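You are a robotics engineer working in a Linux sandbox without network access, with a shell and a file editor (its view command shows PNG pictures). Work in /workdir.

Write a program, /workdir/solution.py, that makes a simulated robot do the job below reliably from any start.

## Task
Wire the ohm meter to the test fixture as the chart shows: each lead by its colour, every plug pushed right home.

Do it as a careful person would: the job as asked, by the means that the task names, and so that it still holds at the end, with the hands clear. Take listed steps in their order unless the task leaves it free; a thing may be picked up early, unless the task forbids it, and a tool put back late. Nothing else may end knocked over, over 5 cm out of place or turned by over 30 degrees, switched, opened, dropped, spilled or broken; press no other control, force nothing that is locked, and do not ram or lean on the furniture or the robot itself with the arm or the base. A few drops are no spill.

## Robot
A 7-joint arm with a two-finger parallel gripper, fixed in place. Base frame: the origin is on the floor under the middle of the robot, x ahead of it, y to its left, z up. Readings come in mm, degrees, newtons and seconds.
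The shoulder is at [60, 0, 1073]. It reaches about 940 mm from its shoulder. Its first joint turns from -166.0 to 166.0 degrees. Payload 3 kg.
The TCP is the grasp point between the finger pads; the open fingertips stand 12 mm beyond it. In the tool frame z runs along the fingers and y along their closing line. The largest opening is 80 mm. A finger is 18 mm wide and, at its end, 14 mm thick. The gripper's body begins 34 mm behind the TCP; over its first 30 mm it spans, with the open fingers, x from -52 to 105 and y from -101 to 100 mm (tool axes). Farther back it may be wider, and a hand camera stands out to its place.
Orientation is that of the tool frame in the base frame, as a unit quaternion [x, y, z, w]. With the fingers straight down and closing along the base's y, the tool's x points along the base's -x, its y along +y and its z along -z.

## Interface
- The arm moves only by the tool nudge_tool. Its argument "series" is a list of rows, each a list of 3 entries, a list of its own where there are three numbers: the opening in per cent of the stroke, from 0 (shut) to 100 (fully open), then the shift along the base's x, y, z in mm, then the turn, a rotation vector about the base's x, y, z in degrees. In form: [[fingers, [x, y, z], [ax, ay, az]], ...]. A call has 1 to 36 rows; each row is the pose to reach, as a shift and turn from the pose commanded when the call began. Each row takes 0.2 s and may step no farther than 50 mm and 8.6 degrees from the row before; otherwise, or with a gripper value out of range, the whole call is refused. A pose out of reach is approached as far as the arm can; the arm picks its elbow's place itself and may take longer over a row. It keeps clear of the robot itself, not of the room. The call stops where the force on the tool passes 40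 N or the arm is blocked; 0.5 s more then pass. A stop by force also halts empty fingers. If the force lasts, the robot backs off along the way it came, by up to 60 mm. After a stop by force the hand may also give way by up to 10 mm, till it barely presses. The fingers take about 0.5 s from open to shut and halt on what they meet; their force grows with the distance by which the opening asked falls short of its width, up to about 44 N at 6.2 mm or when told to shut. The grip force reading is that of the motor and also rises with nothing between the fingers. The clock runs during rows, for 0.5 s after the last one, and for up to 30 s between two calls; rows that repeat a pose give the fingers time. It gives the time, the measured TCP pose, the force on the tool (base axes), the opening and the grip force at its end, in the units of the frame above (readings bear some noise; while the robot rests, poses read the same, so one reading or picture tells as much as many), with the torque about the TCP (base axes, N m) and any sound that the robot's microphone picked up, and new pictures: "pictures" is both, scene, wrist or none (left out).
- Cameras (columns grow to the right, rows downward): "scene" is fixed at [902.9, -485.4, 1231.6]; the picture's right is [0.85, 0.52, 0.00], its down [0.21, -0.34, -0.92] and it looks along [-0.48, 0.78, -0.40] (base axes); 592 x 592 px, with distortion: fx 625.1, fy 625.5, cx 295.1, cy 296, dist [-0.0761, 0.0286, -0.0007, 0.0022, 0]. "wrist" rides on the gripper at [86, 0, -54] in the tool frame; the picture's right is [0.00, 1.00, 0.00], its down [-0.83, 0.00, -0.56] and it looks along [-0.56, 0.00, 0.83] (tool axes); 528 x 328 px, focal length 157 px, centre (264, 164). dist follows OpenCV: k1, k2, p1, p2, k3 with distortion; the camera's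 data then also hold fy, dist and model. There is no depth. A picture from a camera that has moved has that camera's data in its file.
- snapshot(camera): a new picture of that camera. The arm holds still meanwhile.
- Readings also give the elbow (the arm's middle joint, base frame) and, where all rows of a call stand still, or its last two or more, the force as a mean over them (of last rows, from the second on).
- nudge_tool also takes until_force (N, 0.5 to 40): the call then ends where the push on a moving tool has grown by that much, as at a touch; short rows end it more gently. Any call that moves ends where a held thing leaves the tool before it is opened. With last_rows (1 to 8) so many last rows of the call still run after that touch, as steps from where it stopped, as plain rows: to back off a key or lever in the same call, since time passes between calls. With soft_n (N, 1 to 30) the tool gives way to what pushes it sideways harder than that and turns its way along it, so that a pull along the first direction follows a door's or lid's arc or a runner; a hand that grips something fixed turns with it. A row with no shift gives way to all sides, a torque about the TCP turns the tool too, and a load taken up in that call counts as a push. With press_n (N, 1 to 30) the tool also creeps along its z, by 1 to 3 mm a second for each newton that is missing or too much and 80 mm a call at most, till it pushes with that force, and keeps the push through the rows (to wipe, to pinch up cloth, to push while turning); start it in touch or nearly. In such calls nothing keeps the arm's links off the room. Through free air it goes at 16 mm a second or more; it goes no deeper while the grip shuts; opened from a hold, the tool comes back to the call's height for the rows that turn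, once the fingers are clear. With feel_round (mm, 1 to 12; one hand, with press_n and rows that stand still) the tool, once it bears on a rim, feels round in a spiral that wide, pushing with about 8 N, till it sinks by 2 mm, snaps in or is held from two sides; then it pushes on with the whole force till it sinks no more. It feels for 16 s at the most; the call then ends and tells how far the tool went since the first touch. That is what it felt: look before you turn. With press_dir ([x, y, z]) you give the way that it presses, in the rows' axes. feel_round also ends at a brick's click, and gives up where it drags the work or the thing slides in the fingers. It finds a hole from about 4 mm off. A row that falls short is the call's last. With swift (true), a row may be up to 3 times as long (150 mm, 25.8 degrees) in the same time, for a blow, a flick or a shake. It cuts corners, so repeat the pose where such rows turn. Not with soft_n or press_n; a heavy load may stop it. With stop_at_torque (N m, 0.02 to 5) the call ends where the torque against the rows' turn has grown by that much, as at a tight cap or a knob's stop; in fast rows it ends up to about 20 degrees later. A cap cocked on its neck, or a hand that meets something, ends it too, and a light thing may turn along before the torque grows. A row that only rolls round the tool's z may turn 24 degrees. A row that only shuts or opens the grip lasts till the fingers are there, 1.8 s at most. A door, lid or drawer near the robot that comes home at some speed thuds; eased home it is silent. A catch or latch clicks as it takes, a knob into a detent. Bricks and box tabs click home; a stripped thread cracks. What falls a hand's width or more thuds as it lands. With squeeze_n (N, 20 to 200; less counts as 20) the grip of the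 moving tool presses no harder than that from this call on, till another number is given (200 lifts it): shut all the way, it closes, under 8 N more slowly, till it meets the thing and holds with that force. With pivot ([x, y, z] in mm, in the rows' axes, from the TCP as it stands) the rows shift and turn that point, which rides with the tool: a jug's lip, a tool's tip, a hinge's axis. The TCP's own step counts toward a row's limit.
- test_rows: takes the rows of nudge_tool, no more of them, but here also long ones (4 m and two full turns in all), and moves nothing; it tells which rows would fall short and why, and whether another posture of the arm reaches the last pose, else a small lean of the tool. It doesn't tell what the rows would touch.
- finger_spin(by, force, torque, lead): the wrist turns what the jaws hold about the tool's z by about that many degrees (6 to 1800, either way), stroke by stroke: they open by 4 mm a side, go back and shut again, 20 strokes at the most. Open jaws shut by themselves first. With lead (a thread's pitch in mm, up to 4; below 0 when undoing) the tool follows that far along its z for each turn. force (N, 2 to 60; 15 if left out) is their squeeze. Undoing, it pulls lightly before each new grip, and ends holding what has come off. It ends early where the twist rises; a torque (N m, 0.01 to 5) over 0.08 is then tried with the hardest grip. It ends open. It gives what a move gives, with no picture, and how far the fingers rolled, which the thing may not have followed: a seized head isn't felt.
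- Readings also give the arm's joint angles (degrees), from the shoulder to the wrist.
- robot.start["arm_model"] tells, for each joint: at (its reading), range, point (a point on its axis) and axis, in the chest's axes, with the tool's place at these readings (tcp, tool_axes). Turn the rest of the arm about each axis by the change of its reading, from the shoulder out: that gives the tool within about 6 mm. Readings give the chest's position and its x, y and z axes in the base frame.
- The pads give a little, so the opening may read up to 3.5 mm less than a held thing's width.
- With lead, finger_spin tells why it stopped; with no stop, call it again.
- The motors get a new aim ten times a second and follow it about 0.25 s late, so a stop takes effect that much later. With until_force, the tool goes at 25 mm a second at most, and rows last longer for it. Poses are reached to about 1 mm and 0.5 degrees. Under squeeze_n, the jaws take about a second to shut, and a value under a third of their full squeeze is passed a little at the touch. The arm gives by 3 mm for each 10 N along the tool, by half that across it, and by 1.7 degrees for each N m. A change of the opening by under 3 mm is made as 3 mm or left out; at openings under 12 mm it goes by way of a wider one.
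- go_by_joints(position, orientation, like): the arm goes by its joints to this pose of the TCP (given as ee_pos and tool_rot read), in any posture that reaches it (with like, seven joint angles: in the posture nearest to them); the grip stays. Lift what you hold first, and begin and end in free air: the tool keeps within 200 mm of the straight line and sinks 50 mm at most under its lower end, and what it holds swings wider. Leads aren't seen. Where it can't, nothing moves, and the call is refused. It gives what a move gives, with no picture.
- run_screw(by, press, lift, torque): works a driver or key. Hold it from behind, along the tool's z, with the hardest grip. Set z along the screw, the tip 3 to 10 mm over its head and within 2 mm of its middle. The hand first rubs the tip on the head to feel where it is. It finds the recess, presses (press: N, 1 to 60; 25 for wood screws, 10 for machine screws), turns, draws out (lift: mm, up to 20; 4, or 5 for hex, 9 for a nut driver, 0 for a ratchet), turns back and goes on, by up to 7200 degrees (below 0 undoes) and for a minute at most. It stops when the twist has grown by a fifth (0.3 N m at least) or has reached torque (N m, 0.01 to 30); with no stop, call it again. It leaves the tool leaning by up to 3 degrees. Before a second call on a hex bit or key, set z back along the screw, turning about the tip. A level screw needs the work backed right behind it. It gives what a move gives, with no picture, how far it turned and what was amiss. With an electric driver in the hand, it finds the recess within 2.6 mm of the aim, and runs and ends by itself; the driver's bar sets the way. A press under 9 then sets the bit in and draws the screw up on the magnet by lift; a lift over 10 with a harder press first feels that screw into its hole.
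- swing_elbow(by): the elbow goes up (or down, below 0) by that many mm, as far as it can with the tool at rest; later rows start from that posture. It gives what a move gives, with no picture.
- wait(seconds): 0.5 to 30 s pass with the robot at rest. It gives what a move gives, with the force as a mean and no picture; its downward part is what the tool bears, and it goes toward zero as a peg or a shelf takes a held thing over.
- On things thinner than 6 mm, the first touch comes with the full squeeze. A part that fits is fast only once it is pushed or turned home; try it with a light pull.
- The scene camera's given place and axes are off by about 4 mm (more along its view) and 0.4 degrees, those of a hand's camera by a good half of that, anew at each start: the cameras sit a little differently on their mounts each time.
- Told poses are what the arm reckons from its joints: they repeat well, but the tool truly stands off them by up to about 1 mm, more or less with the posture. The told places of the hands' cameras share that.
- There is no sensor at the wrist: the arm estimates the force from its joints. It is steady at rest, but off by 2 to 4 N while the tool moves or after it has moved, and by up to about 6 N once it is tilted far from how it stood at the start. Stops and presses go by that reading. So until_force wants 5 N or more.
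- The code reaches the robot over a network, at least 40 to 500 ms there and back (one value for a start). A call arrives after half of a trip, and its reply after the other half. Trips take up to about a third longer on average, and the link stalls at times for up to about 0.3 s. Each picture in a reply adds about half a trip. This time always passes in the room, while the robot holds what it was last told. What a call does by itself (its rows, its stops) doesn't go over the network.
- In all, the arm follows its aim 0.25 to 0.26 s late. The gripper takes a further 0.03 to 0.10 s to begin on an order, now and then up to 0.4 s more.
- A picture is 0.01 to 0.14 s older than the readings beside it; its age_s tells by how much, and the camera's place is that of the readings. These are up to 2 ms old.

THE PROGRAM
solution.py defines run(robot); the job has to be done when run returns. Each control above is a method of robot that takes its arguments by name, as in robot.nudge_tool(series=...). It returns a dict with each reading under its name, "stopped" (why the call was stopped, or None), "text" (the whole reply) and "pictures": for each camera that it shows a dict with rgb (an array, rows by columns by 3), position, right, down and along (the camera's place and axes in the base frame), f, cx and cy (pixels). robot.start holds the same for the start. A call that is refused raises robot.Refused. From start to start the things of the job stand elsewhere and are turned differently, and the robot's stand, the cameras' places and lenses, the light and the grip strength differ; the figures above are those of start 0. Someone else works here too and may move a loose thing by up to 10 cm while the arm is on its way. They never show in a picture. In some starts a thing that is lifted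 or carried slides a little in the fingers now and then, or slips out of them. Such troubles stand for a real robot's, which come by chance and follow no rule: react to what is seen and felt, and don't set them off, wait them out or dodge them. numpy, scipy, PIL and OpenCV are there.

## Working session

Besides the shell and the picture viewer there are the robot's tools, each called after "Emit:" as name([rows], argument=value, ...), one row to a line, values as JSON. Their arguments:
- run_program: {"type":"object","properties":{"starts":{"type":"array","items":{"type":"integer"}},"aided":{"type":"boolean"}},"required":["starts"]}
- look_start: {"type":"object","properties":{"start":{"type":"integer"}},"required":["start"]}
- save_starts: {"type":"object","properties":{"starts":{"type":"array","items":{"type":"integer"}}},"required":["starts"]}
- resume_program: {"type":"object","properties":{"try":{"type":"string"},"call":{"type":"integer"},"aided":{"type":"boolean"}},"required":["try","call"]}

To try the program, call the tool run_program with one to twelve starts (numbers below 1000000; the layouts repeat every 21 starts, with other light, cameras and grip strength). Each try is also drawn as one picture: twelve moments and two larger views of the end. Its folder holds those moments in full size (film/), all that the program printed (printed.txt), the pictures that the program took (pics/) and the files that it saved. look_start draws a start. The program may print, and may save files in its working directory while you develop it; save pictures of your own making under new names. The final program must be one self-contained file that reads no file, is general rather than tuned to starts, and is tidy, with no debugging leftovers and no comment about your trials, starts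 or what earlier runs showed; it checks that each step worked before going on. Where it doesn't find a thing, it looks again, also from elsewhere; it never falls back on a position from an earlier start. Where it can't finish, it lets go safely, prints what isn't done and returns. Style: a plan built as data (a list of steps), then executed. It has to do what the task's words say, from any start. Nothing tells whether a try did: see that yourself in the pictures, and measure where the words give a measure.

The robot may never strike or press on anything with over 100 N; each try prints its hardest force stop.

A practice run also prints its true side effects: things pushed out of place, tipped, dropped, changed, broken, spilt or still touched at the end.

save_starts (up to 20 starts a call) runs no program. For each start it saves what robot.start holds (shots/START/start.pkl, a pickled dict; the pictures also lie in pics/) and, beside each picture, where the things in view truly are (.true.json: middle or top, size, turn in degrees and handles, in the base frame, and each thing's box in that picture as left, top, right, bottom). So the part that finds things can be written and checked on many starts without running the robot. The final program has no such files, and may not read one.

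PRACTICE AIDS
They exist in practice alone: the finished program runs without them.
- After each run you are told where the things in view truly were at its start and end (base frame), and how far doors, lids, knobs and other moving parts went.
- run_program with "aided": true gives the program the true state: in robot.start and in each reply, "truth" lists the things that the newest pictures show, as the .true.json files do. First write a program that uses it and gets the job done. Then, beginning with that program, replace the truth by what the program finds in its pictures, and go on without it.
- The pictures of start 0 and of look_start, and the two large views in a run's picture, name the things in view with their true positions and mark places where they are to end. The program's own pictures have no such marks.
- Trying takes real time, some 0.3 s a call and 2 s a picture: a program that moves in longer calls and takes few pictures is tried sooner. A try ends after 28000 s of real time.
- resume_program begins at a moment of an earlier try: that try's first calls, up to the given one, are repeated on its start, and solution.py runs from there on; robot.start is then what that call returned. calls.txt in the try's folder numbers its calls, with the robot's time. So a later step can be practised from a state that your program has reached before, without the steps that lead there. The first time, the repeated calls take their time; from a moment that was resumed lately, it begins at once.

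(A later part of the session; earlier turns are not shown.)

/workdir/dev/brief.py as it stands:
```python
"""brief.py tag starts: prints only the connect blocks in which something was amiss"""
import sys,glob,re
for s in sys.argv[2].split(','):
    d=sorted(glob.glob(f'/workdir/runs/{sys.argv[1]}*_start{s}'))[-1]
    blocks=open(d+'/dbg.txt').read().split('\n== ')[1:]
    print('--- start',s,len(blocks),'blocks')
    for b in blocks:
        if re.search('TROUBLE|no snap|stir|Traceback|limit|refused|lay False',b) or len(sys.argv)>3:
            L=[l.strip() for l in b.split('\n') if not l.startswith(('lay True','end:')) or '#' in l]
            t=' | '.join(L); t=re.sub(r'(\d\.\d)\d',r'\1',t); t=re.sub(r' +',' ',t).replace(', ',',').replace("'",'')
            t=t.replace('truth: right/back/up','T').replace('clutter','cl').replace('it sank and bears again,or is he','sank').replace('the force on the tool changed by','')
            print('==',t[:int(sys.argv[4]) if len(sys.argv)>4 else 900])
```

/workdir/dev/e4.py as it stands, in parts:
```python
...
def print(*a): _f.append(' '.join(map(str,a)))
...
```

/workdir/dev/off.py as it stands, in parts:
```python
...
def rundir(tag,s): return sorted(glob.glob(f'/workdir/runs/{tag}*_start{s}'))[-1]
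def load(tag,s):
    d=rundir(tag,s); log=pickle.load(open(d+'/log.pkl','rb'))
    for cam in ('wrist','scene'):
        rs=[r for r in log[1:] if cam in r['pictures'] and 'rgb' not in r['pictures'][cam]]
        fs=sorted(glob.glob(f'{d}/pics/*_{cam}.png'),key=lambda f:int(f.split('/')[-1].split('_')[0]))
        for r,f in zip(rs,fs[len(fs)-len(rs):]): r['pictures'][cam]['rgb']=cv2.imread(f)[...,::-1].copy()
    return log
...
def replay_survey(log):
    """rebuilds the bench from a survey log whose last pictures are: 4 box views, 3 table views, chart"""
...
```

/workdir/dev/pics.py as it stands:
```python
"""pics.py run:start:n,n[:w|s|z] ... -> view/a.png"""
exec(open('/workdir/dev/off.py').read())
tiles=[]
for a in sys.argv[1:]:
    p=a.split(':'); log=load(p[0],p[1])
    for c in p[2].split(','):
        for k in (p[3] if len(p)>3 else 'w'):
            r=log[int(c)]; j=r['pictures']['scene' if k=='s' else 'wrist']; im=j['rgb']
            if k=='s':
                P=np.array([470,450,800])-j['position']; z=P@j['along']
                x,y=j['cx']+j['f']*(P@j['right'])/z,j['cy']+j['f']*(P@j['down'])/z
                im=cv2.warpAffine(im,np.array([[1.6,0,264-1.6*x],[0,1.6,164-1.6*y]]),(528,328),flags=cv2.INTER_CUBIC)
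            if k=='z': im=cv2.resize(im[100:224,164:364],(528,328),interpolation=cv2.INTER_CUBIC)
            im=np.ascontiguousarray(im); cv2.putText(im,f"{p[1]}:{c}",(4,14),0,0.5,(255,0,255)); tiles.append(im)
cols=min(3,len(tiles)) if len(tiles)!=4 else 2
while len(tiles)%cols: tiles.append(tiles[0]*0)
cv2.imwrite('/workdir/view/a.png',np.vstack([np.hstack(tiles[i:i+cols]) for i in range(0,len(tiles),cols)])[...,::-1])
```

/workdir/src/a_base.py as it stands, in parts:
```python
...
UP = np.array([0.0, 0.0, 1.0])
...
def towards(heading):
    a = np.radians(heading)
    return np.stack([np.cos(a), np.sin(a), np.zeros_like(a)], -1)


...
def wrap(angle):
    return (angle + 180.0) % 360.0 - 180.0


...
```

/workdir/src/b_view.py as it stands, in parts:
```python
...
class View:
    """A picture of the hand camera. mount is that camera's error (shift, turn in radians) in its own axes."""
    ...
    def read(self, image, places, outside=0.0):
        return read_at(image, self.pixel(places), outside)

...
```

View /workdir/start0/pics/000_scene.png

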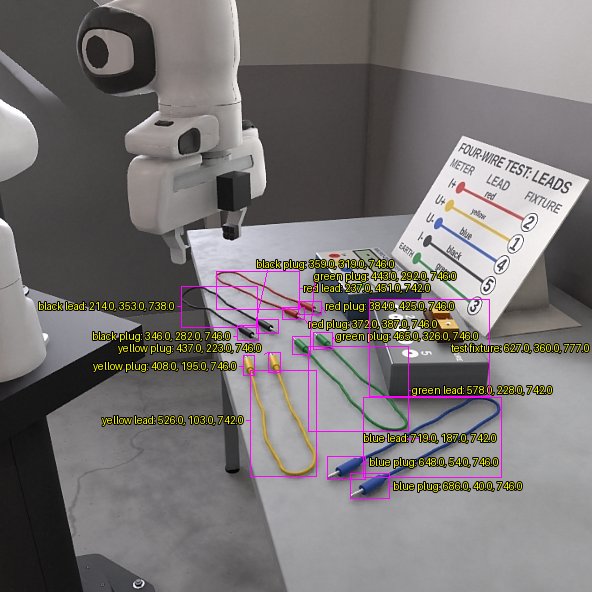

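```bash
cd /workdir; ls runs/010_start0 runs/010_start0/film; python3 dev/brief.py 010 0 all 700; nproc; free -g
```

```text
runs/010_start0:
calls.txt
dbg.txt
film
film.png
log.pkl
pics
printed.txt
solution.py

runs/010_start0/film:
00_0s.png
01_35s.png
02_70s.png
03_120s.png
04_163s.png
05_226s.png
06_310s.png
07_458s.png
08_595s.png
09_692s.png
10_751s.png
11_804s.png
--- start 0 16 blocks
== red 29 #9 | found [(u-66 d90 e144 h-62,0.0),(u-85 d54 e179 h-62,0.0)] [((40.0,7,0),7),((0,0,12),56)] #10 | close u-88 d54 e179 h-63 0.0 moved 2.9 | take (0,0,12) cl 0.0 high -0.0 width 10.4 | spot [ 36.,-48.,0.] 30 35.6 | take (40.0,0.0,0.0) cl 0.0 high 4.7 width 10.4 #11 | carry (meter,0) -12 cost 28.4 wound 0.0 #12 #13 | T [-0.1,-2.5,1.1] tilt 8 call 60 | enter 2.6 [-1.1,-1.5,-8.2] it sank and bears again,or is h | push 9.2 3.2 True no snap | regrip 0.0 | TROUBLE the red plug slipped out of the fingers
== red 70 #14 | found [(u1 d50 e187 h-95,0.0)] [((0,0,12),53)] #15 | close u-2 d48 e188 h-95 0.0 moved 3.2 | take (0,0,12) cl 0.2 high 0.2 width 10.4 | spot [-48.,-84.,0.] -15 33.4 | take (40.0,0.0,0.0) cl 0.0 high -0.0 width 10.7 #16 | carry (fixture,1) -12 cost 38.9 wound 0.0 #17 #18 | T [ 0.6,0.2,-1.6] tilt 1 call 106 | enter 1.0 [ -1.3,-0.6,-13. ] it sank and bears again,or is h | push 0.1 -1.4 True SNAP #19
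== red 113 #20 #21 #22 #23 #24 | TROUBLE no free red plug is to be seen
== red 140 #25 #26 #27 #28 #29 | TROUBLE no free red plug is to be seen
== red 165 #30 #31 #32 #33 #34 | TROUBLE no free red plug is to be seen
== green 191 #35 | found [(u58 d119 e131 h102,0.0),(u50 d83 e170 h102,0.0)] [((40.0,-20,0),13),((0,0,-12),51)] #36 | close u58 d121 e129 h103 0.0 moved 1.8 | take (40.0,-20,0) cl 0.0 high -0.0 width 10.4 #37 | carry (fixture,2) 12 cost 31.3 wound 0.0 #38 #39 | T [ 0.1,-0. ,-2.1] tilt 2 call 215 | enter -1.2 [ -1.3,-1.4,-11.6] it sank and bears again,or is h | push 0.8 0.8 True SNAP #40
== green 222 #41 | found [(u48 d81 e172 h103,0.0)] [((0,0,-12),50)] #42 | close u48 d82 e171 h104 0.0 moved 1.3 | take (0,0,-12) cl 0.0 high -0.0 width 10.4 | spot [-48.,-36.,0.] 15 16.1 | take (40.0,0.0,0.0) cl 0.0 high -0.0 width 10.7 #43 | carry (meter,4) -12 cost 35.1 wound 0.0 | lay True [-0.3,0.2,-0.5] #44 #45 | T [ 0.1,-1.2,0.3] tilt 11 call 260 | enter 2.1 [-3.4,4.7,-5.9] | stir (0,-5) touch -5.0 False | enter 5.6 [ -1.1,6.5,-11.2] | push -4.2 25.0 False no snap | regrip 0.0 | TROUBLE the green plug slipped out of the fingers
== green 280 #46 #47 #48 #49 #50 | TROUBLE no free green plug is to be seen
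== green 304 #51 #52 #53 #54 #55 | TROUBLE no free green plug is to be seen
== green 328 #56 #57 #58 #59 #60 | TROUBLE no free green plug is to be seen
== black 354 #61 | found [(u-10 d184 e49 h-65,0.0),(u-27 d148 e86 h-65,0.0)] [((40.0,0,0),4),((40.0,0,0),4)] #62 | close u-12 d184 e50 h-65 0.0 moved 1.7 | take (40.0,0,0) cl 0.0 high -0.1 width 10.7 #63 | carry (meter,3) 0 cost 41.1 wound 7.8 #64 #65 | T [-0. ,-0.2,-0.5] tilt 1 call 376 | enter 2.5 [ -1.1,0.3,-14.8] it sank and bears again,or is h | push -1.0 0.5 True SNAP #66
== black 383 #67 | found [(u-16 d122 e111 h-145,0.1)] [((40.0,0,0),7)] #68 | close u-17 d122 e112 h-143 0.0 moved 0.9 | take (40.0,0,0) cl 0.0 high 0.0 width 10.7 #69 | carry (fixture,4) 12 cost 25.0 wound 0.0 | lay True [-2.6,2.1,-1.4] #70 #71 | T [ 0.1,-0.4,3.5] tilt 0 call 411 | enter 5.9 [ -1.4,-0.3,-18. ] it sank and bears again,or is h | push -4.8 16.0 False SNAP #72
== yellow 418 #73 | found [(u102 d203 e36 h89,0.0),(u103 d163 e76 h89,0.0)] [((40.0,0,0),25),((40.0,0,0),12)] #74 | close u102 d204 e35 h89 0.0 moved 1.3 | take (40.0,0,0) cl 3.7 high 0.0 width 10.4 #75 | carry (fixture,0) 0 cost 29.8 wound 0.0 #76 #77 | T [ 0.1,-0.3,-1.6] tilt 1 call 440 | enter 7.3 [-1.1,0.1,-7.3] : the force on the tool changed b | push 0.3 2.1 True SNAP #78
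== yellow 446 #79 | found [(u82 d165 e79 h135,0.0)] [((40.0,0,0),4)] #80 | close u83 d165 e78 h135 0.0 moved 0.7 | take (40.0,0,0) cl 10.7 high -0.1 width 10.7 #81 | carry (meter,1) 0 cost 24.0 wound 0.0 | lay True [-1.5,-0.6,-0.6] #82 #83 | T [ 0.3,-0.3,-1. ] tilt 0 call 474 | enter 1.6 [ -0.9,-1.3,-11.4] it sank and bears again,or is h | push -0.2 1.4 True SNAP #84
== blue 481 #85 | found [(u402 d194 e128 h-155,0.0),(u365 d172 e111 h-155,0.0)] [((40.0,0,0),5),((40.0,0,0),13)] #86 | close u402 d194 e128 h-155 0.0 moved 0.2 | take (40.0,0,0) cl 12.8 high -0.1 width 10.4 #87 | carry (fixture,3) 12 cost 33.0 wound 0.0 #88 #89 | T [ 0.7,-0.4,-0.2] tilt 3 call 504 | enter 0.9 [ -1.6,0.7,-14.4] it sank and bears again,or is h | push -1.1 1.0 True SNAP #90
== blue 511 #91 | found [(u352 d165 e107 h-148,0.0)] [((40.0,0,0),4)] #92 | close u352 d164 e108 h-148 0.0 moved 0.5 | take (40.0,0,0) cl 4.6 high -0.0 width 10.4 #93 | carry (meter,2) 0 cost 30.0 wound 0.0 | lay True [-0.9,0.4,-1.5] #94 #95 | T [ 0.1,-0.6,-0.3] tilt 0 call 540 | enter 6.6 [-0.6,-0.3,-6.6] : the force on the tool changed b | push -0.6 2.6 True SNAP #96 #97 | 
2
               total        used        free      shared  buff/cache   available
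Mem:               3           0           3           0           0           3
Swap:              0           0           0
```

```bash
cd /workdir; python3 dev/brief.py 010 1,3,4 all 600 | cut -c1-420 | head -70; python3 dev/pics.py 010:0:11,12,13,43,44,45
```

```text
--- start 1 11 blocks
== red 29 #9 | found [(u-52 d30 e205 h-92,0.0),(u-55 d71 e164 h-92,0.0)] [((0,0,16),64),((0,0,12),50)] #10 | close u-54 d31 e204 h-92 0.0 moved 1.5 | take (0,0,16) cl 0.0 high 0.7 width 9.4 | spot [-72.,-84.,0.] -30 29.2 | [43 t=56] nudge_tool stopped in row 7: the held thing left the tool; the commanded pose is now the measured one [ 0.3,1.4,-0.1] | TROUBLE the red plug slipped out of the fingers
== red 46 #11 | found [(u-48 d99 e132 h-111,0.0),(u-55 d71 e164 h-92,0.0)] [((0,0,12),57),((0,0,12),109)] #12 | close u-56 d71 e164 h-93 0.0 moved 1.2 | take (0,0,12) cl 160.2 high 0.5 width 10.7 | spot [-60.,-60.,0.] -30 21.6 | take (40.0,0.0,0.0) cl 0.0 high 0.4 width 10.9 #13 | carry (fixture,1) 12 cost 39.5 wound 0.0 #14 #15 | T [ 0. ,-0.7,-1.5] tilt 1 call 77 | enter 9.4 [-0.5,0.1,-9.4] | push 0.1 -0.1 True SNAP
== red 83 #17 | found [(u-2 d117 e97 h-166,0.0)] [((40.0,-7,0),10)] #18 | close u-2 d117 e97 h-166 0.0 moved 0.3 | take (40.0,-7,0) cl 5.3 high 0.7 width 10.9 #19 | carry (meter,0) 0 cost 16.6 wound 0.0 | refused it found no way there; nothing moved | lay False [ 0.3,1.4,-2.9] | lay True [ 1.8,1.5,-1.3] #20 #21 | T [ 1. ,-1. ,-0.3] tilt 2 call 111 | enter -0.1 [ -1.8,0.2,-13.2] it sank and bears again,or is h | push 
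== green 118 #23 | found [(u31 d96 e117 h70,0.0),(u52 d57 e156 h82,0.0)] [((40.0,-7,0),7),((0,24,-12),62)] #24 | close u54 d58 e155 h81 0.0 moved 1.7 | take (0,24,-12) cl 0.0 high 0.9 width 9.8 | spot [-84.,-36.,0.] 30 23.8 | take (40.0,0.0,0.0) cl 0.0 high 0.7 width 10.9 #25 | carry (fixture,2) 12 cost 32.9 wound 22.8 #26 #27 | T [ 0.4,-1.9,-2.1] tilt 2 call 149 | enter 6.3 [-0.7,0.3,-6.3] : the force on the tool ch
== green 155 #29 | found [(u17 d103 e111 h120,0.0)] [((0,0,0),42)] #30 | close u18 d103 e111 h120 0.0 moved 1.1 | take (0,0,0) cl 0.0 high 0.9 width 10.7 | spot [-24.,-36.,0.] 15 11.2 | take (40.0,0.0,0.0) cl 0.0 high 0.9 width 10.9 #31 | carry (meter,4) -12 cost 26.4 wound 0.0 | refused it found no way there; nothing moved | lay False [-0.4,0.7,-2.7] | lay True [1.9,1.1,1.3] #32 #33 | T [ 0.5,-2. ,-1.2] tilt 0 call 
== yellow 199 #35 | found [(u122 d146 e67 h103,0.0),(u126 d103 e110 h87,0.0)] [((40.0,0,0),20),((40.0,-14,0),26)] #36 | close u122 d147 e66 h103 0.0 moved 1.0 | take (40.0,0,0) cl 0.0 high 0.6 width 10.9 #37 | carry (fixture,0) 12 cost 37.9 wound 0.0 #38 #39 | T [ 0.1,-1.1,-1.8] tilt 1 call 221 | enter 0.8 [ -1.3,0.5,-12.2] it sank and bears again,or is h | push 0.5 -1.2 True SNAP #40
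== yellow 228 #41 | found [(u94 d97 e116 h127,0.0)] [((0,0,-7),45)] #42 | close u95 d97 e116 h127 0.0 moved 1.2 | take (0,0,-7) cl 0.0 high 0.8 width 10.7 | spot [-24.,-36.,0.] 15 11.7 | take (40.0,0.0,0.0) cl 0.0 high 0.8 width 10.9 #43 | carry (meter,1) 0 cost 19.3 wound 0.0 | refused it found no way there; nothing moved | lay False [ 1. ,-1. ,-0.9] | lay True [2.5,1.7,0.9] #44 #45 | T [ 0.7,-0.9,-2.6] tilt 1 call 
== black 272 #47 | found [(u-184 d157 e78 h-78,0.0),(u-176 d196 e39 h-77,0.0)] [((40.0,0,0),3),((40.0,0,0),3)] #48 | close u-177 d195 e40 h-77 0.0 moved 1.4 | take (40.0,0,0) cl 0.0 high 0.7 width 10.9 #49 | carry (meter,3) -12 cost 28.2 wound 0.0 #50 #51 | T [ 0.6,-1.8,-0.4] tilt 1 call 296 | enter 0.6 [ -1.5,0.3,-13.7] it sank and bears again,or is h | push -0.5 -0.1 True SNAP #52
== black 303 #53 | found [(u-153 d153 e82 h-155,0.0)] [((40.0,0,0),2)] #54 | close u-153 d153 e82 h-155 0.0 moved 0.4 | take (40.0,0,0) cl 0.0 high 0.7 width 10.9 #55 | carry (fixture,4) 0 cost 23.1 wound 0.0 | refused it found no way there; nothing moved | lay False [ 1.7,-0.4,-2.7] | lay True [ 1.1,2.2,-1.1] #56 #57 | T [ 0.1,-0.8,-1.6] tilt 0 call 330 | enter 9.3 [-1.1,0.2,-9.3] | push 0.7 -1.2 True SNAP #58
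== blue 336 #59 | found [(u427 d206 e160 h-172,0.0),(u387 d170 e154 h-172,0.0)] [((40.0,0,0),3),((40.0,0,0),2)] #60 | close u387 d171 e152 h-172 0.0 moved 2.0 | take (40.0,0,0) cl 0.0 high 0.8 width 10.7 #61 | carry (fixture,3) 12 cost 27.9 wound 0.0 #62 #63 | T [ 0.5,-1.3,-1.3] tilt 1 call 357 | enter 1.6 [ -1. ,0.3,-13. ] it sank and bears again,or is h | push 1.9 1.4 True SNAP #64
== blue 364 #65 | found [(u434 d212 e165 h-131,0.0)] [((40.0,0,0),2)] #66 | close u434 d212 e164 h-131 0.0 moved 0.9 | take (40.0,0,0) cl 0.8 high 0.8 width 10.9 #67 | carry (meter,2) -12 cost 26.4 wound 0.0 | refused it found no way there; nothing moved | lay False [ 1.9,1.7,-1.2] | lay True [1.2,0.7,0.1] #68 #69 | T [ 0.9,-1. ,-0.6] tilt 1 call 393 | enter 1.0 [ -1.1,-0.1,-13.8] it sank and bears again,or is h | pu
--- start 3 14 blocks
== red 31 #9 | found [(u-44 d72 e162 h-87,0.0),(u-47 d32 e202 h-87,0.0)] [((0,0,12),50),((0,0,16),59)] #10 | close u-48 d32 e202 h-87 0.0 moved 1.6 | take (0,0,16) cl 0.0 high 0.2 width 10.2 | spot [-48.,-96.,0.] -15 34.8 | take (40.0,0.0,0.0) cl 0.0 high 0.2 width 11.2 #11 | carry (fixture,1) 0 cost 26.7 wound 0.0 #12 #13 | T [ 0.1,-0. ,-1.9] tilt 2 call 61 | enter 1.1 [ -0.8,0. ,-13.4] it sank and bears again,or is
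== red 68 #15 | found [(u6 d77 e159 h-110,0.0)] [((0,0,12),52)] #16 | close u3 d76 e160 h-109 0.0 moved 3.2 | take (0,0,12) cl 1.0 high 0.0 width 10.5 | spot [-36.,-36.,0.] -30 19.4 | take (40.0,0.0,0.0) cl 0.0 high -0.0 width 10.8 #17 | carry (meter,0) 12 cost 23.3 wound 0.0 | lay True [0.5,0. ,2. ] #18 #19 | T [ 0.5,-0.6,-0.9] tilt 3 call 106 | enter 0.3 [ -2.2,0.9,-13.8] it sank and bears again,or is h | push -0.6
== green 113 #21 #22 #23 #24 #25 | TROUBLE no free green plug is to be seen
== green 138 #26 #27 #28 #29 #30 | TROUBLE no free green plug is to be seen
== green 163 #31 #32 #33 #34 #35 | TROUBLE no free green plug is to be seen
== green 188 #36 #37 #38 #39 #40 | TROUBLE no free green plug is to be seen
== green 212 #41 #42 #43 #44 #45 | TROUBLE no free green plug is to be seen
== black 237 #46 | found [(u-65 d135 e99 h-91,0.0),(u-62 d172 e62 h-86,0.0)] [((40.0,0,0),3),((40.0,0,0),3)] #47 | close u-63 d171 e62 h-86 0.0 moved 1.7 | take (40.0,0,0) cl 0.0 high -0.0 width 10.5 #48 | carry (meter,3) 0 cost 22.5 wound 0.0 #49 #50 | T [ 0.1,-1.3,-0.2] tilt 1 call 258 | enter 0.4 [ -1.9,0.6,-13.9] it sank and bears again,or is h | push -0.9 21.6 False SNAP #51
== black 265 #52 | found [(u-57 d136 e98 h-145,0.1)] [((40.0,0,0),4)] #53 | close u-58 d135 e99 h-145 0.1 moved 1.2 | take (40.0,0,0) cl 4.0 high -0.1 width 10.8 #54 | carry (fixture,4) 0 cost 25.0 wound 0.0 | lay True [1. ,2. ,0.2] #55 #56 | T [-0.1,0.2,-0.3] tilt 1 call 294 | enter 10.1 [ -0.8,0.4,-10.1] | push -1.2 23.8 False SNAP #57
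== yellow 300 #58 | found [(u57 d176 e72 h62,0.0),(u38 d205 e36 h63,0.0)] [((40.0,0,0),10),((40.0,0,0),20)] #59 | close u37 d206 e34 h63 0.0 moved 2.3 | take (40.0,0,0) cl 0.0 high 0.0 width 10.8 #60 | carry (fixture,0) 0 cost 23.5 wound 0.0 #61 #62 | T [ 0.5,-1. ,-0.8] tilt 1 call 324 | enter -0.0 [ -1.3,0.7,-13.4] it sank and bears again,or is h | push -0.5 -1.2 True SNAP #63
== yellow 331 #64 | found [(u31 d143 e98 h164,0.0)] [((40.0,0,0),21)] #65 | close u32 d143 e97 h163 0.0 moved 0.7 | take (40.0,0,0) cl 37.6 high 0.0 width 11.2 #66 | carry (meter,1) 12 cost 23.8 wound 0.0 | lay True [ 1.5,2.6,-2.1] #67 #68 | T [ 0.2,-2.2,0.5] tilt 6 call 359 | enter 7.1 [-0.9,-0.4,-7.2] : the force on the tool changed b | push 8.8 -0.6 True no snap | regrip 11.5 | push 1.1 3.6 True no snap | regrip 1
== yellow 470 #69 | found [(u-56 d34 e200 h46,0.0)] [((40.0,-14,0),25)] #70 | close u-58 d36 e198 h47 0.0 moved 2.7 | take (40.0,-14,0) cl 0.1 high -0.0 width 10.8 #71 | carry (meter,1) 0 cost 18.1 wound 0.0 | lay True [ 2.1,1.5,-1.5] #72 #73 | T [ 0. ,-0.4,-0.5] tilt 1 call 501 | enter 7.4 [-0.6,0.2,-7.5] | push -2.8 21.2 False SNAP #74
== blue 507 #75 | found [(u439 d219 e170 h-146,0.0),(u405 d195 e148 h-146,0.0)] [((40.0,0,0),5),((40.0,0,0),2)] #76 | close u405 d196 e147 h-146 0.0 moved 0.8 | take (40.0,0,0) cl 6.1 high -0.0 width 10.8 #77 | carry (fixture,3) 12 cost 26.7 wound 0.0 #78 #79 | T [ 0.7,-0.4,-0.2] tilt 2 call 532 | enter 1.5 [ -0.8,0.8,-14.6] it sank and bears again,or is h | push -1.4 -0.9 True SNAP #80
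== blue 539 #81 | found [(u443 d220 e182 h-133,0.0)] [((40.0,0,0),4)] #82 | close u443 d220 e182 h-132 0.0 moved 0.4 | take (40.0,0,0) cl 2.5 high 0.0 width 10.8 #83 | carry (meter,2) 0 cost 19.8 wound 0.0 | lay True [ 1.1,-0.9,-1.1] #84 #85 | T [ 0.3,-0.6,-0.6] tilt 0 call 569 | enter 0.8 [ -0.6,-0.5,-12.2] it sank and bears again,or is h | push -1.0 21.3 False SNAP #86 #87 | 
--- start 4 19 blocks
== green 28 #9 | found [(u129 d74 e181 h113,0.0),(u113 d36 e218 h114,0.0)] [((0,0,-12),50),((0,0,-16),59)] #10 | close u113 d37 e217 h113 0.0 moved 0.9 | take (0,0,-16) cl 0.0 high 0.1 width 10.1 | spot [-60.,-72.,0.] -15 40.0 | take (40.0,0.0,0.0) cl 0.0 high -0.0 width 10.4 #11 | carry (fixture,2) 0 cost 29.4 wound 0.0 #12 #13 | T [ 0.5,0.5,-10.8] tilt 1 call 60 | enter 2.5 [ 0.7,0.1,-4.9] | stir (0,-5) touch 3.0 T
== green 98 #15 | found [(u111 d72 e182 h140,0.0)] [((0,0,-12),50)] #16 | close u111 d72 e181 h140 0.0 moved 0.4 | take (0,0,-12) cl 0.0 high 0.0 width 10.4 | spot [ 0.,-72.,0.] 30 20.1 | take (40.0,0.0,0.0) cl 0.0 high 0.0 width 10.8 #17 | carry (fixture,2) 0 cost 22.8 wound 0.0 #18 #19 | T [-0.6,-0.6,-1. ] tilt 1 call 128 | enter -9.7 [-5.2,2. ,-2.5] it sank and bears again,or is h | stir (0,-5) touch 3.0 False | e
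== green 144 #21 #22 #23 #24 #25 | TROUBLE no free green plug is to be seen
== green 166 #26 #27 #28 #29 #30 | TROUBLE no free green plug is to be seen
== green 189 #31 #32 #33 #34 #35 | TROUBLE no free green plug is to be seen
== red 211 #36 | found [(u-159 d80 e153 h-71,0.0),(u-178 d46 e187 h-65,0.0)] [((40.0,20,0),14),((40.0,20,0),23)] #37 | close u-178 d47 e186 h-66 0.0 moved 0.5 | take (40.0,20,0) cl 0.4 high 0.0 width 10.8 #38 | carry (meter,0) 0 cost 25.5 wound 0.0 #39 #40 | T [-0.2,-0.2,0.2] tilt 1 call 235 | enter 6.5 [ 0.1,0.4,-6.5] : the force on the tool changed b | push -0.9 22.7 False SNAP #41
== red 241 #42 | found [(u-153 d87 e146 h-129,0.0)] [((0,0,12),50)] #43 | close u-153 d87 e146 h-129 0.0 moved 0.8 | take (0,0,12) cl 2.8 high 0.2 width 10.4 | spot [ 0.,-72.,0.] 0 18.9 | take (40.0,0.0,0.0) cl 0.0 high 0.1 width 10.8 #44 | carry (fixture,1) 12 cost 25.5 wound 0.0 | refused it found no way there; nothing moved | lay False [ 1.4,-0.7,-0.3] | lay True [ 0.9,2.2,-1.4] #45 #46 | T [-0.4,-0.4,1.2] tilt 1 
== black 285 #48 | found [(u-159 d137 e96 h-81,0.0),(u-149 d174 e60 h-84,0.0)] [((40.0,0,0),3),((40.0,0,0),3)] #49 | close u-149 d174 e60 h-83 0.0 moved 0.2 | take (40.0,0,0) cl 0.0 high 0.3 width 10.4 #50 | carry (meter,3) -12 cost 28.0 wound 0.0 #51 #52 | T [-1. ,0.1,-1. ] tilt 1 call 309 | enter 6.2 [ 0.1,-0.1,-6.2] : the force on the tool changed b | push -0.7 22.3 False SNAP #53
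== black 315 #54 | found [(u-134 d138 e95 h-143,0.0)] [((40.0,0,0),2)] #55 | close u-134 d137 e96 h-143 0.0 moved 0.5 | take (40.0,0,0) cl 0.0 high -0.0 width 10.8 #56 | carry (fixture,4) 0 cost 18.6 wound 0.0 | lay True [-1. ,-0.1,-1.1] #57 #58 | T [-0.4,0.5,-1.3] tilt 0 call 343 | enter 7.6 [ 0.7,0.3,-7.7] : the force on the tool changed b | push -0.1 20.7 False SNAP #59
== yellow 349 #60 | found [(u60 d168 e83 h89,0.0),(u59 d204 e43 h89,0.0)] [((40.0,0,0),14),((40.0,-7,0),33)] #61 | close u59 d205 e43 h89 0.0 moved 0.3 | take (40.0,-7,0) cl 6.3 high 0.0 width 10.8 #62 | carry (fixture,0) 12 cost 25.9 wound 0.0 #63 #64 | T [-0.3,0.1,-0.7] tilt 1 call 372 | enter 6.1 [ 0.4,0.5,-6.2] : the force on the tool changed b | push -0.7 23.1 False SNAP #65
== yellow 378 #66 | found [(u53 d166 e82 h162,0.0)] [((40.0,0,0),2)] #67 | close u53 d166 e82 h162 0.0 moved 0.2 | take (40.0,0,0) cl 1.3 high 0.1 width 10.4 #68 | carry (meter,1) 0 cost 16.8 wound 0.0 | refused it found no way there; nothing moved | lay False [ 0.5,0.2,-0.4] | lay True [-0.9,-0.8,-1. ] #69 #70 | T [-0.4,-1. ,0.1] tilt 4 call 405 | enter 0.9 [ 4.1,5.4,-4. ] | stir (0,-5) touch -3.9 False | enter 4.0 
== yellow 425 #71 #72 #73 #74 #75 | TROUBLE no free yellow plug is to be seen
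== yellow 448 #76 #77 #78 #79 #80 | TROUBLE no free yellow plug is to be seen
== yellow 474 #81 #82 #83 #84 #85 | TROUBLE no free yellow plug is to be seen
== blue 498 #86 | found [(u435 d212 e183 h-142,0.0),(u403 d195 e159 h-142,0.0)] [((40.0,0,0),2),((40.0,0,0),1)] #87 | close u404 d196 e158 h-142 0.0 moved 1.3 | take (40.0,0,0) cl 0.0 high 0.1 width 10.4 #88 | carry (fixture,3) 0 cost 21.0 wound 0.0 #89 #90 | T [-0.2,-0.2,0.1] tilt 1 call 523 | enter 9.5 [ 0.4,0.2,-9.5] | push -1.0 -2.5 True SNAP #91
== blue 529 #92 | found [(u444 d217 e195 h-126,0.0)] [((40.0,0,0),2)] #93 | close u445 d218 e194 h-126 0.0 moved 1.0 | take (40.0,0,0) cl 0.3 high 0.2 width 10.4 #94 | carry (meter,2) -12 cost 26.6 wound 0.0 | lay True [-1.2,0.2,-2.4] #95 #96 | T [-0.7,-1.7,-0.6] tilt 9 call 559 | enter 0.6 [ 7.2,0.9,-6.2] | push -7.1 14.7 False no snap | regrip 0.0 | TROUBLE the blue plug slipped out of the fingers
== blue 569 #97 #98 #99 #100 #101 | TROUBLE no free blue plug is to be seen
== blue 592 #102 #103 #104 #105 #106 | TROUBLE no free blue plug is to be seen
== blue 617 #107 #108 #109 #110 #111 | TROUBLE no free blue plug is to be seen #112 | 
```

View /workdir/view/a.png

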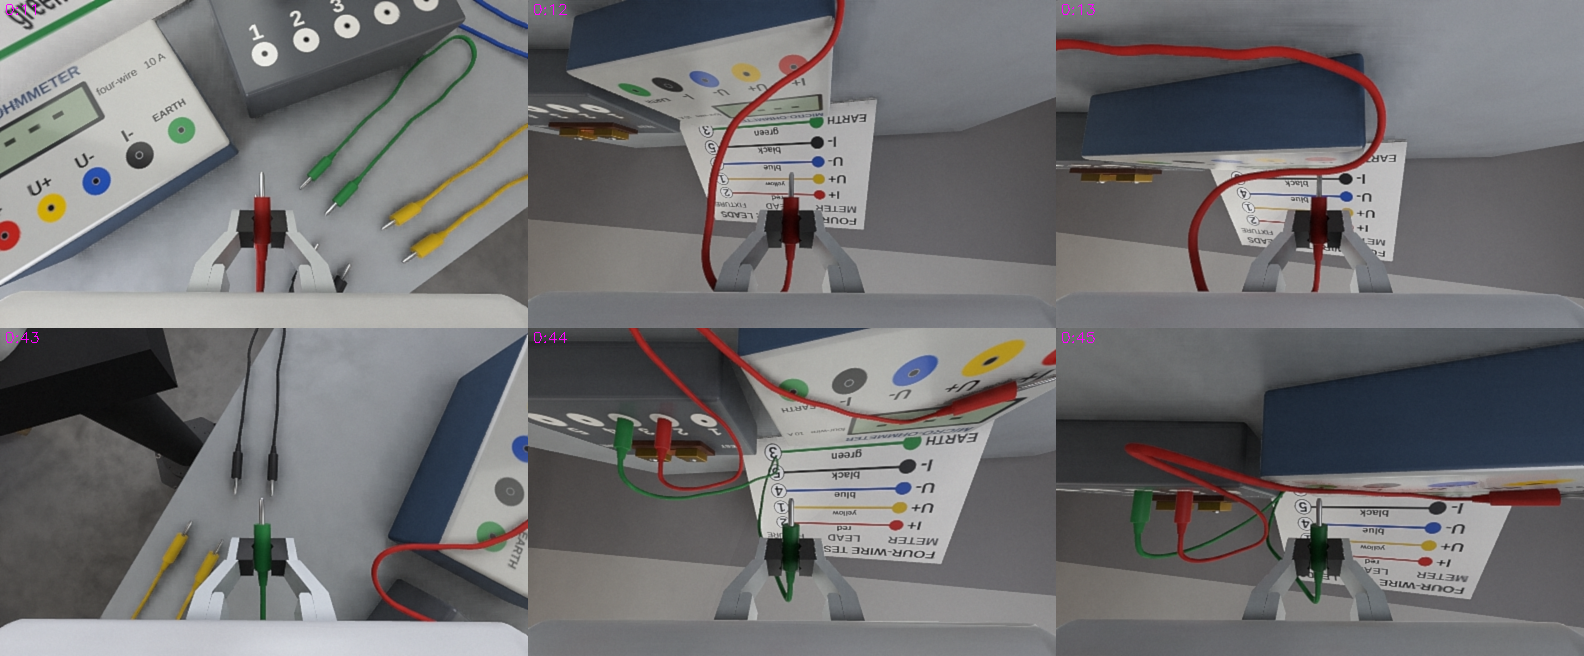

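```bash
cd /workdir; cat > dev/t_seat.py <<'EOF'
exec(open('/workdir/dev/off.py').read())
for tag,s in [('010',1),('010',3)]:
    log=load(tag,s)
    if s==1: print(log[64]['truth'][:3], [t['name'] for t in log[64]['truth']])
    for i,r in enumerate(log):
        if i>60 and s==1: print(i,r['call'],[(t['name'][:3],np.array(t['centre']).round(1).tolist(),t.get('tilt')) for t in r.get('truth',[]) if t['name']=='blue plug'])
EOF
python3 dev/t_seat.py; python3 dev/brief.py 009 0,1,2 all 2000 | grep -o 'T \[[^]]*\] tilt [0-9]*' | awk '{print $NF}' | tr '\n' ' '; sed -n 365,395p runs/010_start1/calls.txt | cut -c1-200
```

```text
[{'name': 'red lead', 'centre': [440.0, 549.0, 843.0], 'corners': [[500.0, 400.0, 833.0], [475.0, 604.0, 807.0], [319.0, 608.0, 852.0], [500.0, 400.0, 833.0]], 'top_z': 873.0}, {'name': 'red plug', 'centre': [319.0, 610.0, 806.0], 'size': [12.0, 12.0, 58.0], 'yaw': -92.0, 'tilt': 0, 'foot_top_z': [777.0, 835.0]}, {'name': 'red plug', 'centre': [500.0, 400.0, 806.0], 'size': [12.0, 12.0, 58.0], 'yaw': 67.0, 'tilt': 0, 'foot_top_z': [777.0, 835.0]}] ['red lead', 'red plug', 'red plug', 'yellow lead', 'yellow plug', 'yellow plug', 'blue lead', 'blue plug', 'blue plug', 'black lead', 'black plug', 'black plug', 'green lead', 'green plug', 'green plug', 'test fixture']
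61 349 [('blu', [683.0, 87.0, 746.0], 90), ('blu', [650.0, 110.0, 812.0], 90)]
62 354 [('blu', [691.0, 85.0, 746.0], 90), ('blu', [556.0, 341.0, 903.0], 1)]
63 357 [('blu', [694.0, 85.0, 746.0], 90), ('blu', [556.0, 342.0, 830.0], 1)]
64 364 [('blu', [695.0, 86.0, 746.0], 90), ('blu', [555.0, 342.0, 809.0], 1)]
65 368 [('blu', [695.0, 86.0, 746.0], 90), ('blu', [555.0, 342.0, 809.0], 1)]
66 372 [('blu', [695.0, 86.0, 746.0], 90), ('blu', [555.0, 342.0, 809.0], 1)]
67 378 [('blu', [696.0, 86.0, 811.0], 90), ('blu', [555.0, 342.0, 809.0], 1)]
68 390 [('blu', [378.0, 551.0, 904.0], 0), ('blu', [555.0, 342.0, 809.0], 1)]
69 393 [('blu', [377.0, 551.0, 830.0], 1), ('blu', [555.0, 342.0, 809.0], 1)]
70 400 [('blu', [376.0, 553.0, 806.0], 1), ('blu', [555.0, 342.0, 809.0], 1)]
71 404 [('blu', [376.0, 553.0, 806.0], 1), ('blu', [555.0, 342.0, 809.0], 1)]
2 3 2 1 0 1 1 4 2 6 2 0 0 0 1 1 0 1 1 2 1 3 1 1 1 1 1 1 0 365 522.0 s go_by_joints
366 524.2 s go_by_joints
367 525.6 s go_by_joints
368 526.4 s nudge_tool
369 527.6 s nudge_tool
370 528.7 s go_by_joints
371 530.0 s go_by_joints
372 530.8 s nudge_tool
373 531.9 s nudge_tool
374 533.0 s nudge_tool
375 535.4 s nudge_tool
376 536.2 s nudge_tool
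377 537.3 s nudge_tool
378 538.9 s nudge_tool
379 541.1 s go_by_joints
380 542.5 s go_by_joints
381 544.0 s go_by_joints
382 545.4 s go_by_joints
383 546.6 s go_by_joints
384 547.8 s go_by_joints
385 548.7 s go_by_joints
386 549.7 s go_by_joints
387 550.6 s go_by_joints
388 551.5 s go_by_joints
389 552.8 s go_by_joints
390 553.5 s nudge_tool
391 555.0 s nudge_tool
392 556.1 s nudge_tool
393 557.1 s nudge_tool
394 559.2 s nudge_tool
395 562.7 s nudge_tool
```

```bash
cd /workdir; python3 dev/pics.py 010:1:62,63,64,68,70,71; grep -A8 '== blue 336' runs/010_start1/dbg.txt; sed -n 357,364p runs/010_start1/calls.txt; tail -30 runs/010_start1/printed.txt | cut -c1-300
```

```text
== blue 336 #59
found [('u427 d206 e160 h-172', 0.04), ('u387 d170 e154 h-172', 0.04)] [((40.0, 0, 0), 3), ((40.0, 0, 0), 2)] #60
close u387 d171 e152 h-172 0.04 moved 2.04
take (40.0, 0, 0) clutter 0.04 high 0.82 width 10.70 #61
carry ('fixture', 3) 12 cost 27.92 wound 0.00 #62 #63
  truth: right/back/up [ 0.5,-1.3,-1.3] tilt 1 call 357
enter 1.64 [ -1. ,  0.3,-13. ]  it sank and bears again, or is h
push 1.96 1.40 True SNAP #64
== blue 364 #65
357 505.8 s nudge_tool
358 508.1 s nudge_tool
359 511.7 s nudge_tool
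360 514.8 s nudge_tool
361 515.7 s nudge_tool
362 517.3 s nudge_tool
363 518.9 s nudge_tool
364 520.5 s nudge_tool
10 seated
```

View /workdir/view/a.png

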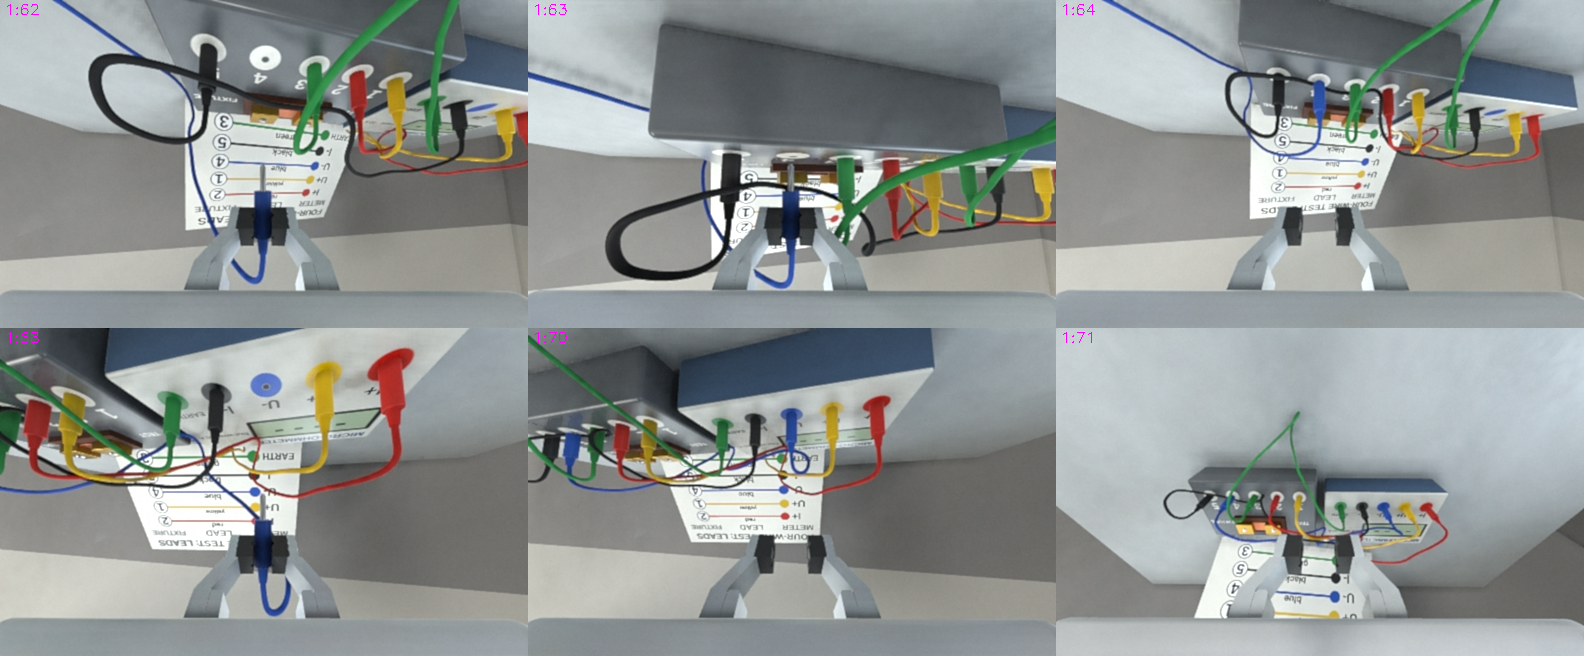

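```bash
cd /workdir; cat > dev/zoom.py <<'EOF'
"""zoom.py run:start:n,n ... -> view/a.png : close crops round the fingers"""
exec(open('/workdir/dev/off.py').read())
tiles=[]
for a in sys.argv[1:]:
    p=a.split(':'); log=load(p[0],p[1])
    for c in p[2].split(','):
        im=log[int(c)]['pictures']['wrist']['rgb']
        im=np.ascontiguousarray(cv2.resize(im[150:285,229:299],None,fx=2.8,fy=2.8,interpolation=cv2.INTER_CUBIC)); cv2.putText(im,f"{p[1]}:{c}",(4,14),0,0.5,(255,0,255)); tiles.append(im)
cols=min(8,len(tiles))
while len(tiles)%cols: tiles.append(tiles[0]*0)
cv2.imwrite('/workdir/view/a.png',np.vstack([np.hstack(tiles[i:i+cols]) for i in range(0,len(tiles),cols)])[...,::-1])
EOF
python3 dev/zoom.py 010:0:37,38,43,44,63,64,70,76 010:4:11,12,50,51,68,69,94,95
```

```text
(no output)
```

View /workdir/view/a.png

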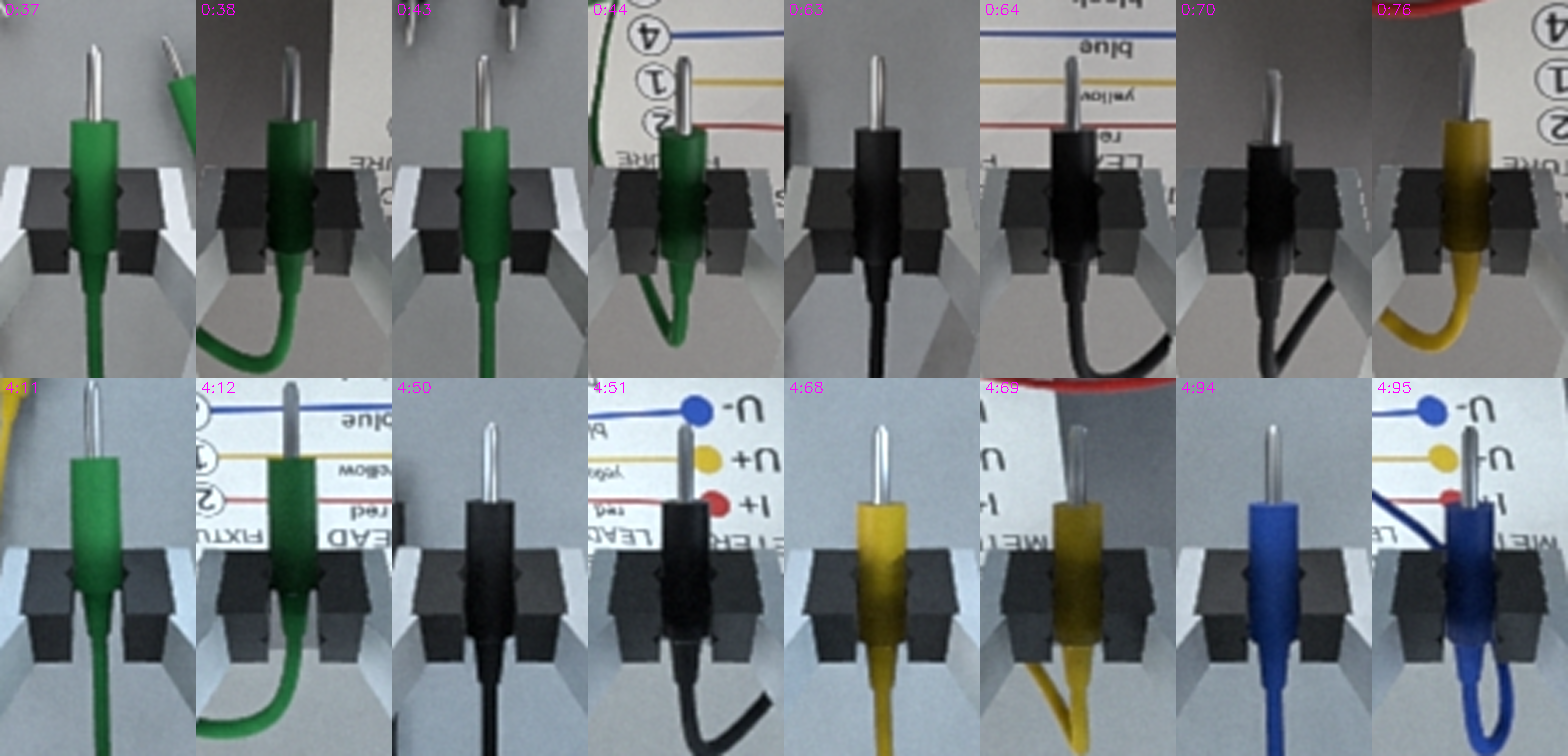

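```bash
cd /workdir; cat > dev/t_moved.py <<'EOF'
exec(open('/workdir/dev/off.py').read())
for tag,s in [('009',0),('009',1),('009',2),('010',0),('010',1),('010',3),('010',4)]:
    log=pickle.load(open(rundir(tag,s)+'/log.pkl','rb'))
    F={tuple(t['centre']) for r in log for t in r.get('truth',[]) if t['name']=='test fixture'}
    print(tag,s,F,{t['name'] for r in log for t in r.get('truth',[]) if 'plug' not in t['name'] and 'lead' not in t['name']})
log=pickle.load(open(rundir('010',3)+'/log.pkl','rb'))
for i,r in enumerate(log[:22]): print(i,r.get('call'),[t['centre'] for t in r['truth'] if t['name']=='green plug'])
print([t for t in log[0]['truth'] if t['name']=='test fixture'])
EOF
python3 dev/t_moved.py; python3 dev/pics.py 010:3:9,10,11,15,16,17
```

```text
009 0 {(627.0, 360.0, 777.0)} {'ohm meter', 'test fixture'}
009 1 {(555.0, 398.0, 777.0)} {'wiring chart', 'ohm meter', 'test fixture'}
009 2 {(556.0, 524.0, 777.0)} {'ohm meter', 'test fixture'}
010 0 {(627.0, 360.0, 777.0)} {'wiring chart', 'ohm meter', 'test fixture'}
010 1 {(555.0, 398.0, 777.0)} {'wiring chart', 'ohm meter', 'test fixture'}
010 3 {(586.0, 480.0, 777.0)} {'wiring chart', 'ohm meter', 'test fixture'}
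010 4 {(595.0, 419.0, 777.0)} {'wiring chart', 'ohm meter', 'test fixture'}
0 None [[399.0, 407.0, 746.0], [427.0, 436.0, 746.0]]
1 6 [[399.0, 407.0, 746.0], [427.0, 436.0, 746.0]]
2 10 [[399.0, 407.0, 746.0], [427.0, 436.0, 746.0]]
3 13 [[399.0, 407.0, 746.0], [427.0, 436.0, 746.0]]
4 17 [[399.0, 407.0, 746.0], [427.0, 436.0, 746.0]]
5 20 [[399.0, 407.0, 746.0], [427.0, 436.0, 746.0]]
6 23 [[399.0, 407.0, 746.0], [427.0, 436.0, 746.0]]
7 27 [[399.0, 407.0, 746.0], [427.0, 436.0, 746.0]]
8 31 [[399.0, 407.0, 746.0], [427.0, 436.0, 746.0]]
9 35 [[399.0, 407.0, 746.0], [427.0, 436.0, 746.0]]
10 38 [[399.0, 407.0, 746.0], [427.0, 436.0, 746.0]]
11 53 [[399.0, 407.0, 746.0], [427.0, 436.0, 746.0]]
12 58 [[399.0, 407.0, 746.0], [413.0, 418.0, 746.0]]
13 61 [[399.0, 407.0, 746.0], [413.0, 418.0, 746.0]]
14 68 [[399.0, 407.0, 746.0], [413.0, 418.0, 746.0]]
15 72 [[399.0, 407.0, 746.0], [413.0, 418.0, 746.0]]
16 76 [[399.0, 407.0, 746.0], [413.0, 418.0, 746.0]]
17 91 [[401.0, 406.0, 746.0], [413.0, 418.0, 746.0]]
18 103 [[401.0, 406.0, 746.0], [413.0, 418.0, 746.0]]
19 106 [[401.0, 406.0, 746.0], [413.0, 418.0, 746.0]]
20 113 [[401.0, 406.0, 746.0], [413.0, 418.0, 746.0]]
21 117 [[401.0, 406.0, 746.0], [413.0, 418.0, 746.0]]
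[]
```

View /workdir/view/a.png

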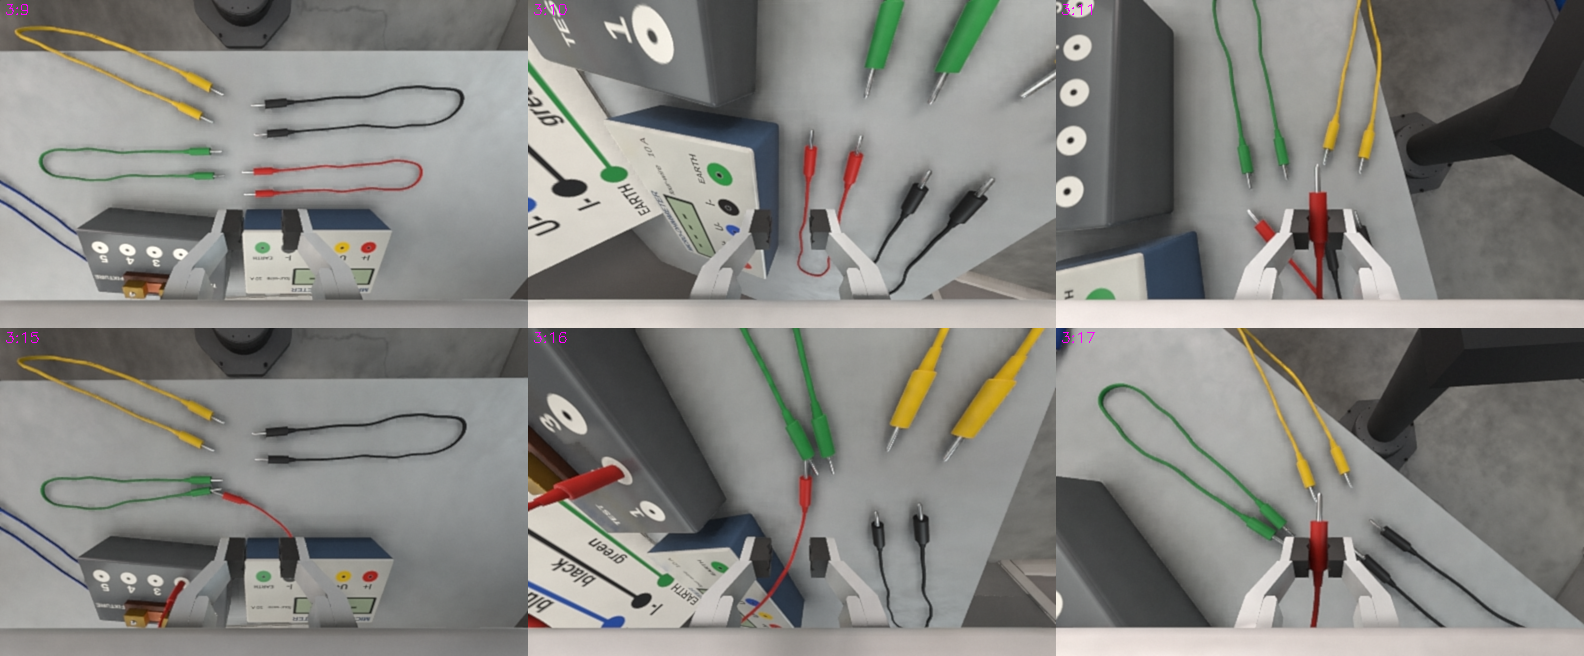

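```bash
cd /workdir; python3 - <<'EOF'
exec(open('/workdir/dev/off.py').read())
import json
for s in range(0,11,1):
    log=load('008',s); sc,views,L=replay_survey(log); b=sc.bench
    ch=[t for r in log for t in r.get('truth',[]) if t['name']=='wiring chart']
    v=View(L[-1],sc.arm.mount)
    A=np.column_stack([towards(b.heading-90),towards(b.heading),UP])
    print(s,len(log),'cam',(v.place-b.middle)@A, 'head',round(b.heading), ch and ((np.array(ch[0]['centre'])-b.middle)@A, ch[0]['size'], round(wrap(ch[0]['yaw']-b.heading)),ch[0].get('tilt')))
print(ch[0])
EOF
python3 dev/pics.py 008:0:9 008:2:9 008:5:9 008:7:9 008:8:9 008:10:9
```

```text
0 10 cam [  1.2 -57.9 200.2] head 45 []
1 10 cam [ -0.  -54.6 200.9] head 45 []
2 10 cam [ -0.9 -56.4 200.4] head 45 []
3 10 cam [ -0.9 -53.1 199.5] head 45 []
4 10 cam [ -0.5 -53.1 197.8] head 45 []
5 10 cam [ -0.1 -52.6 199. ] head 45 []
6 12 cam [ -0.1 -53.8 196.7] head 45 []
7 10 cam [ -0.7 -54.5 198.3] head 45 []
8 10 cam [ -0.2 -56.2 201.4] head 45 []
9 10 cam [  0.2 -54.8 200. ] head 45 []
10 10 cam [  0.4 -55.4 200.3] head 45 []Traceback (most recent call last):
  File "<stdin>", line 9, in <module>
IndexError: list index out of range
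```

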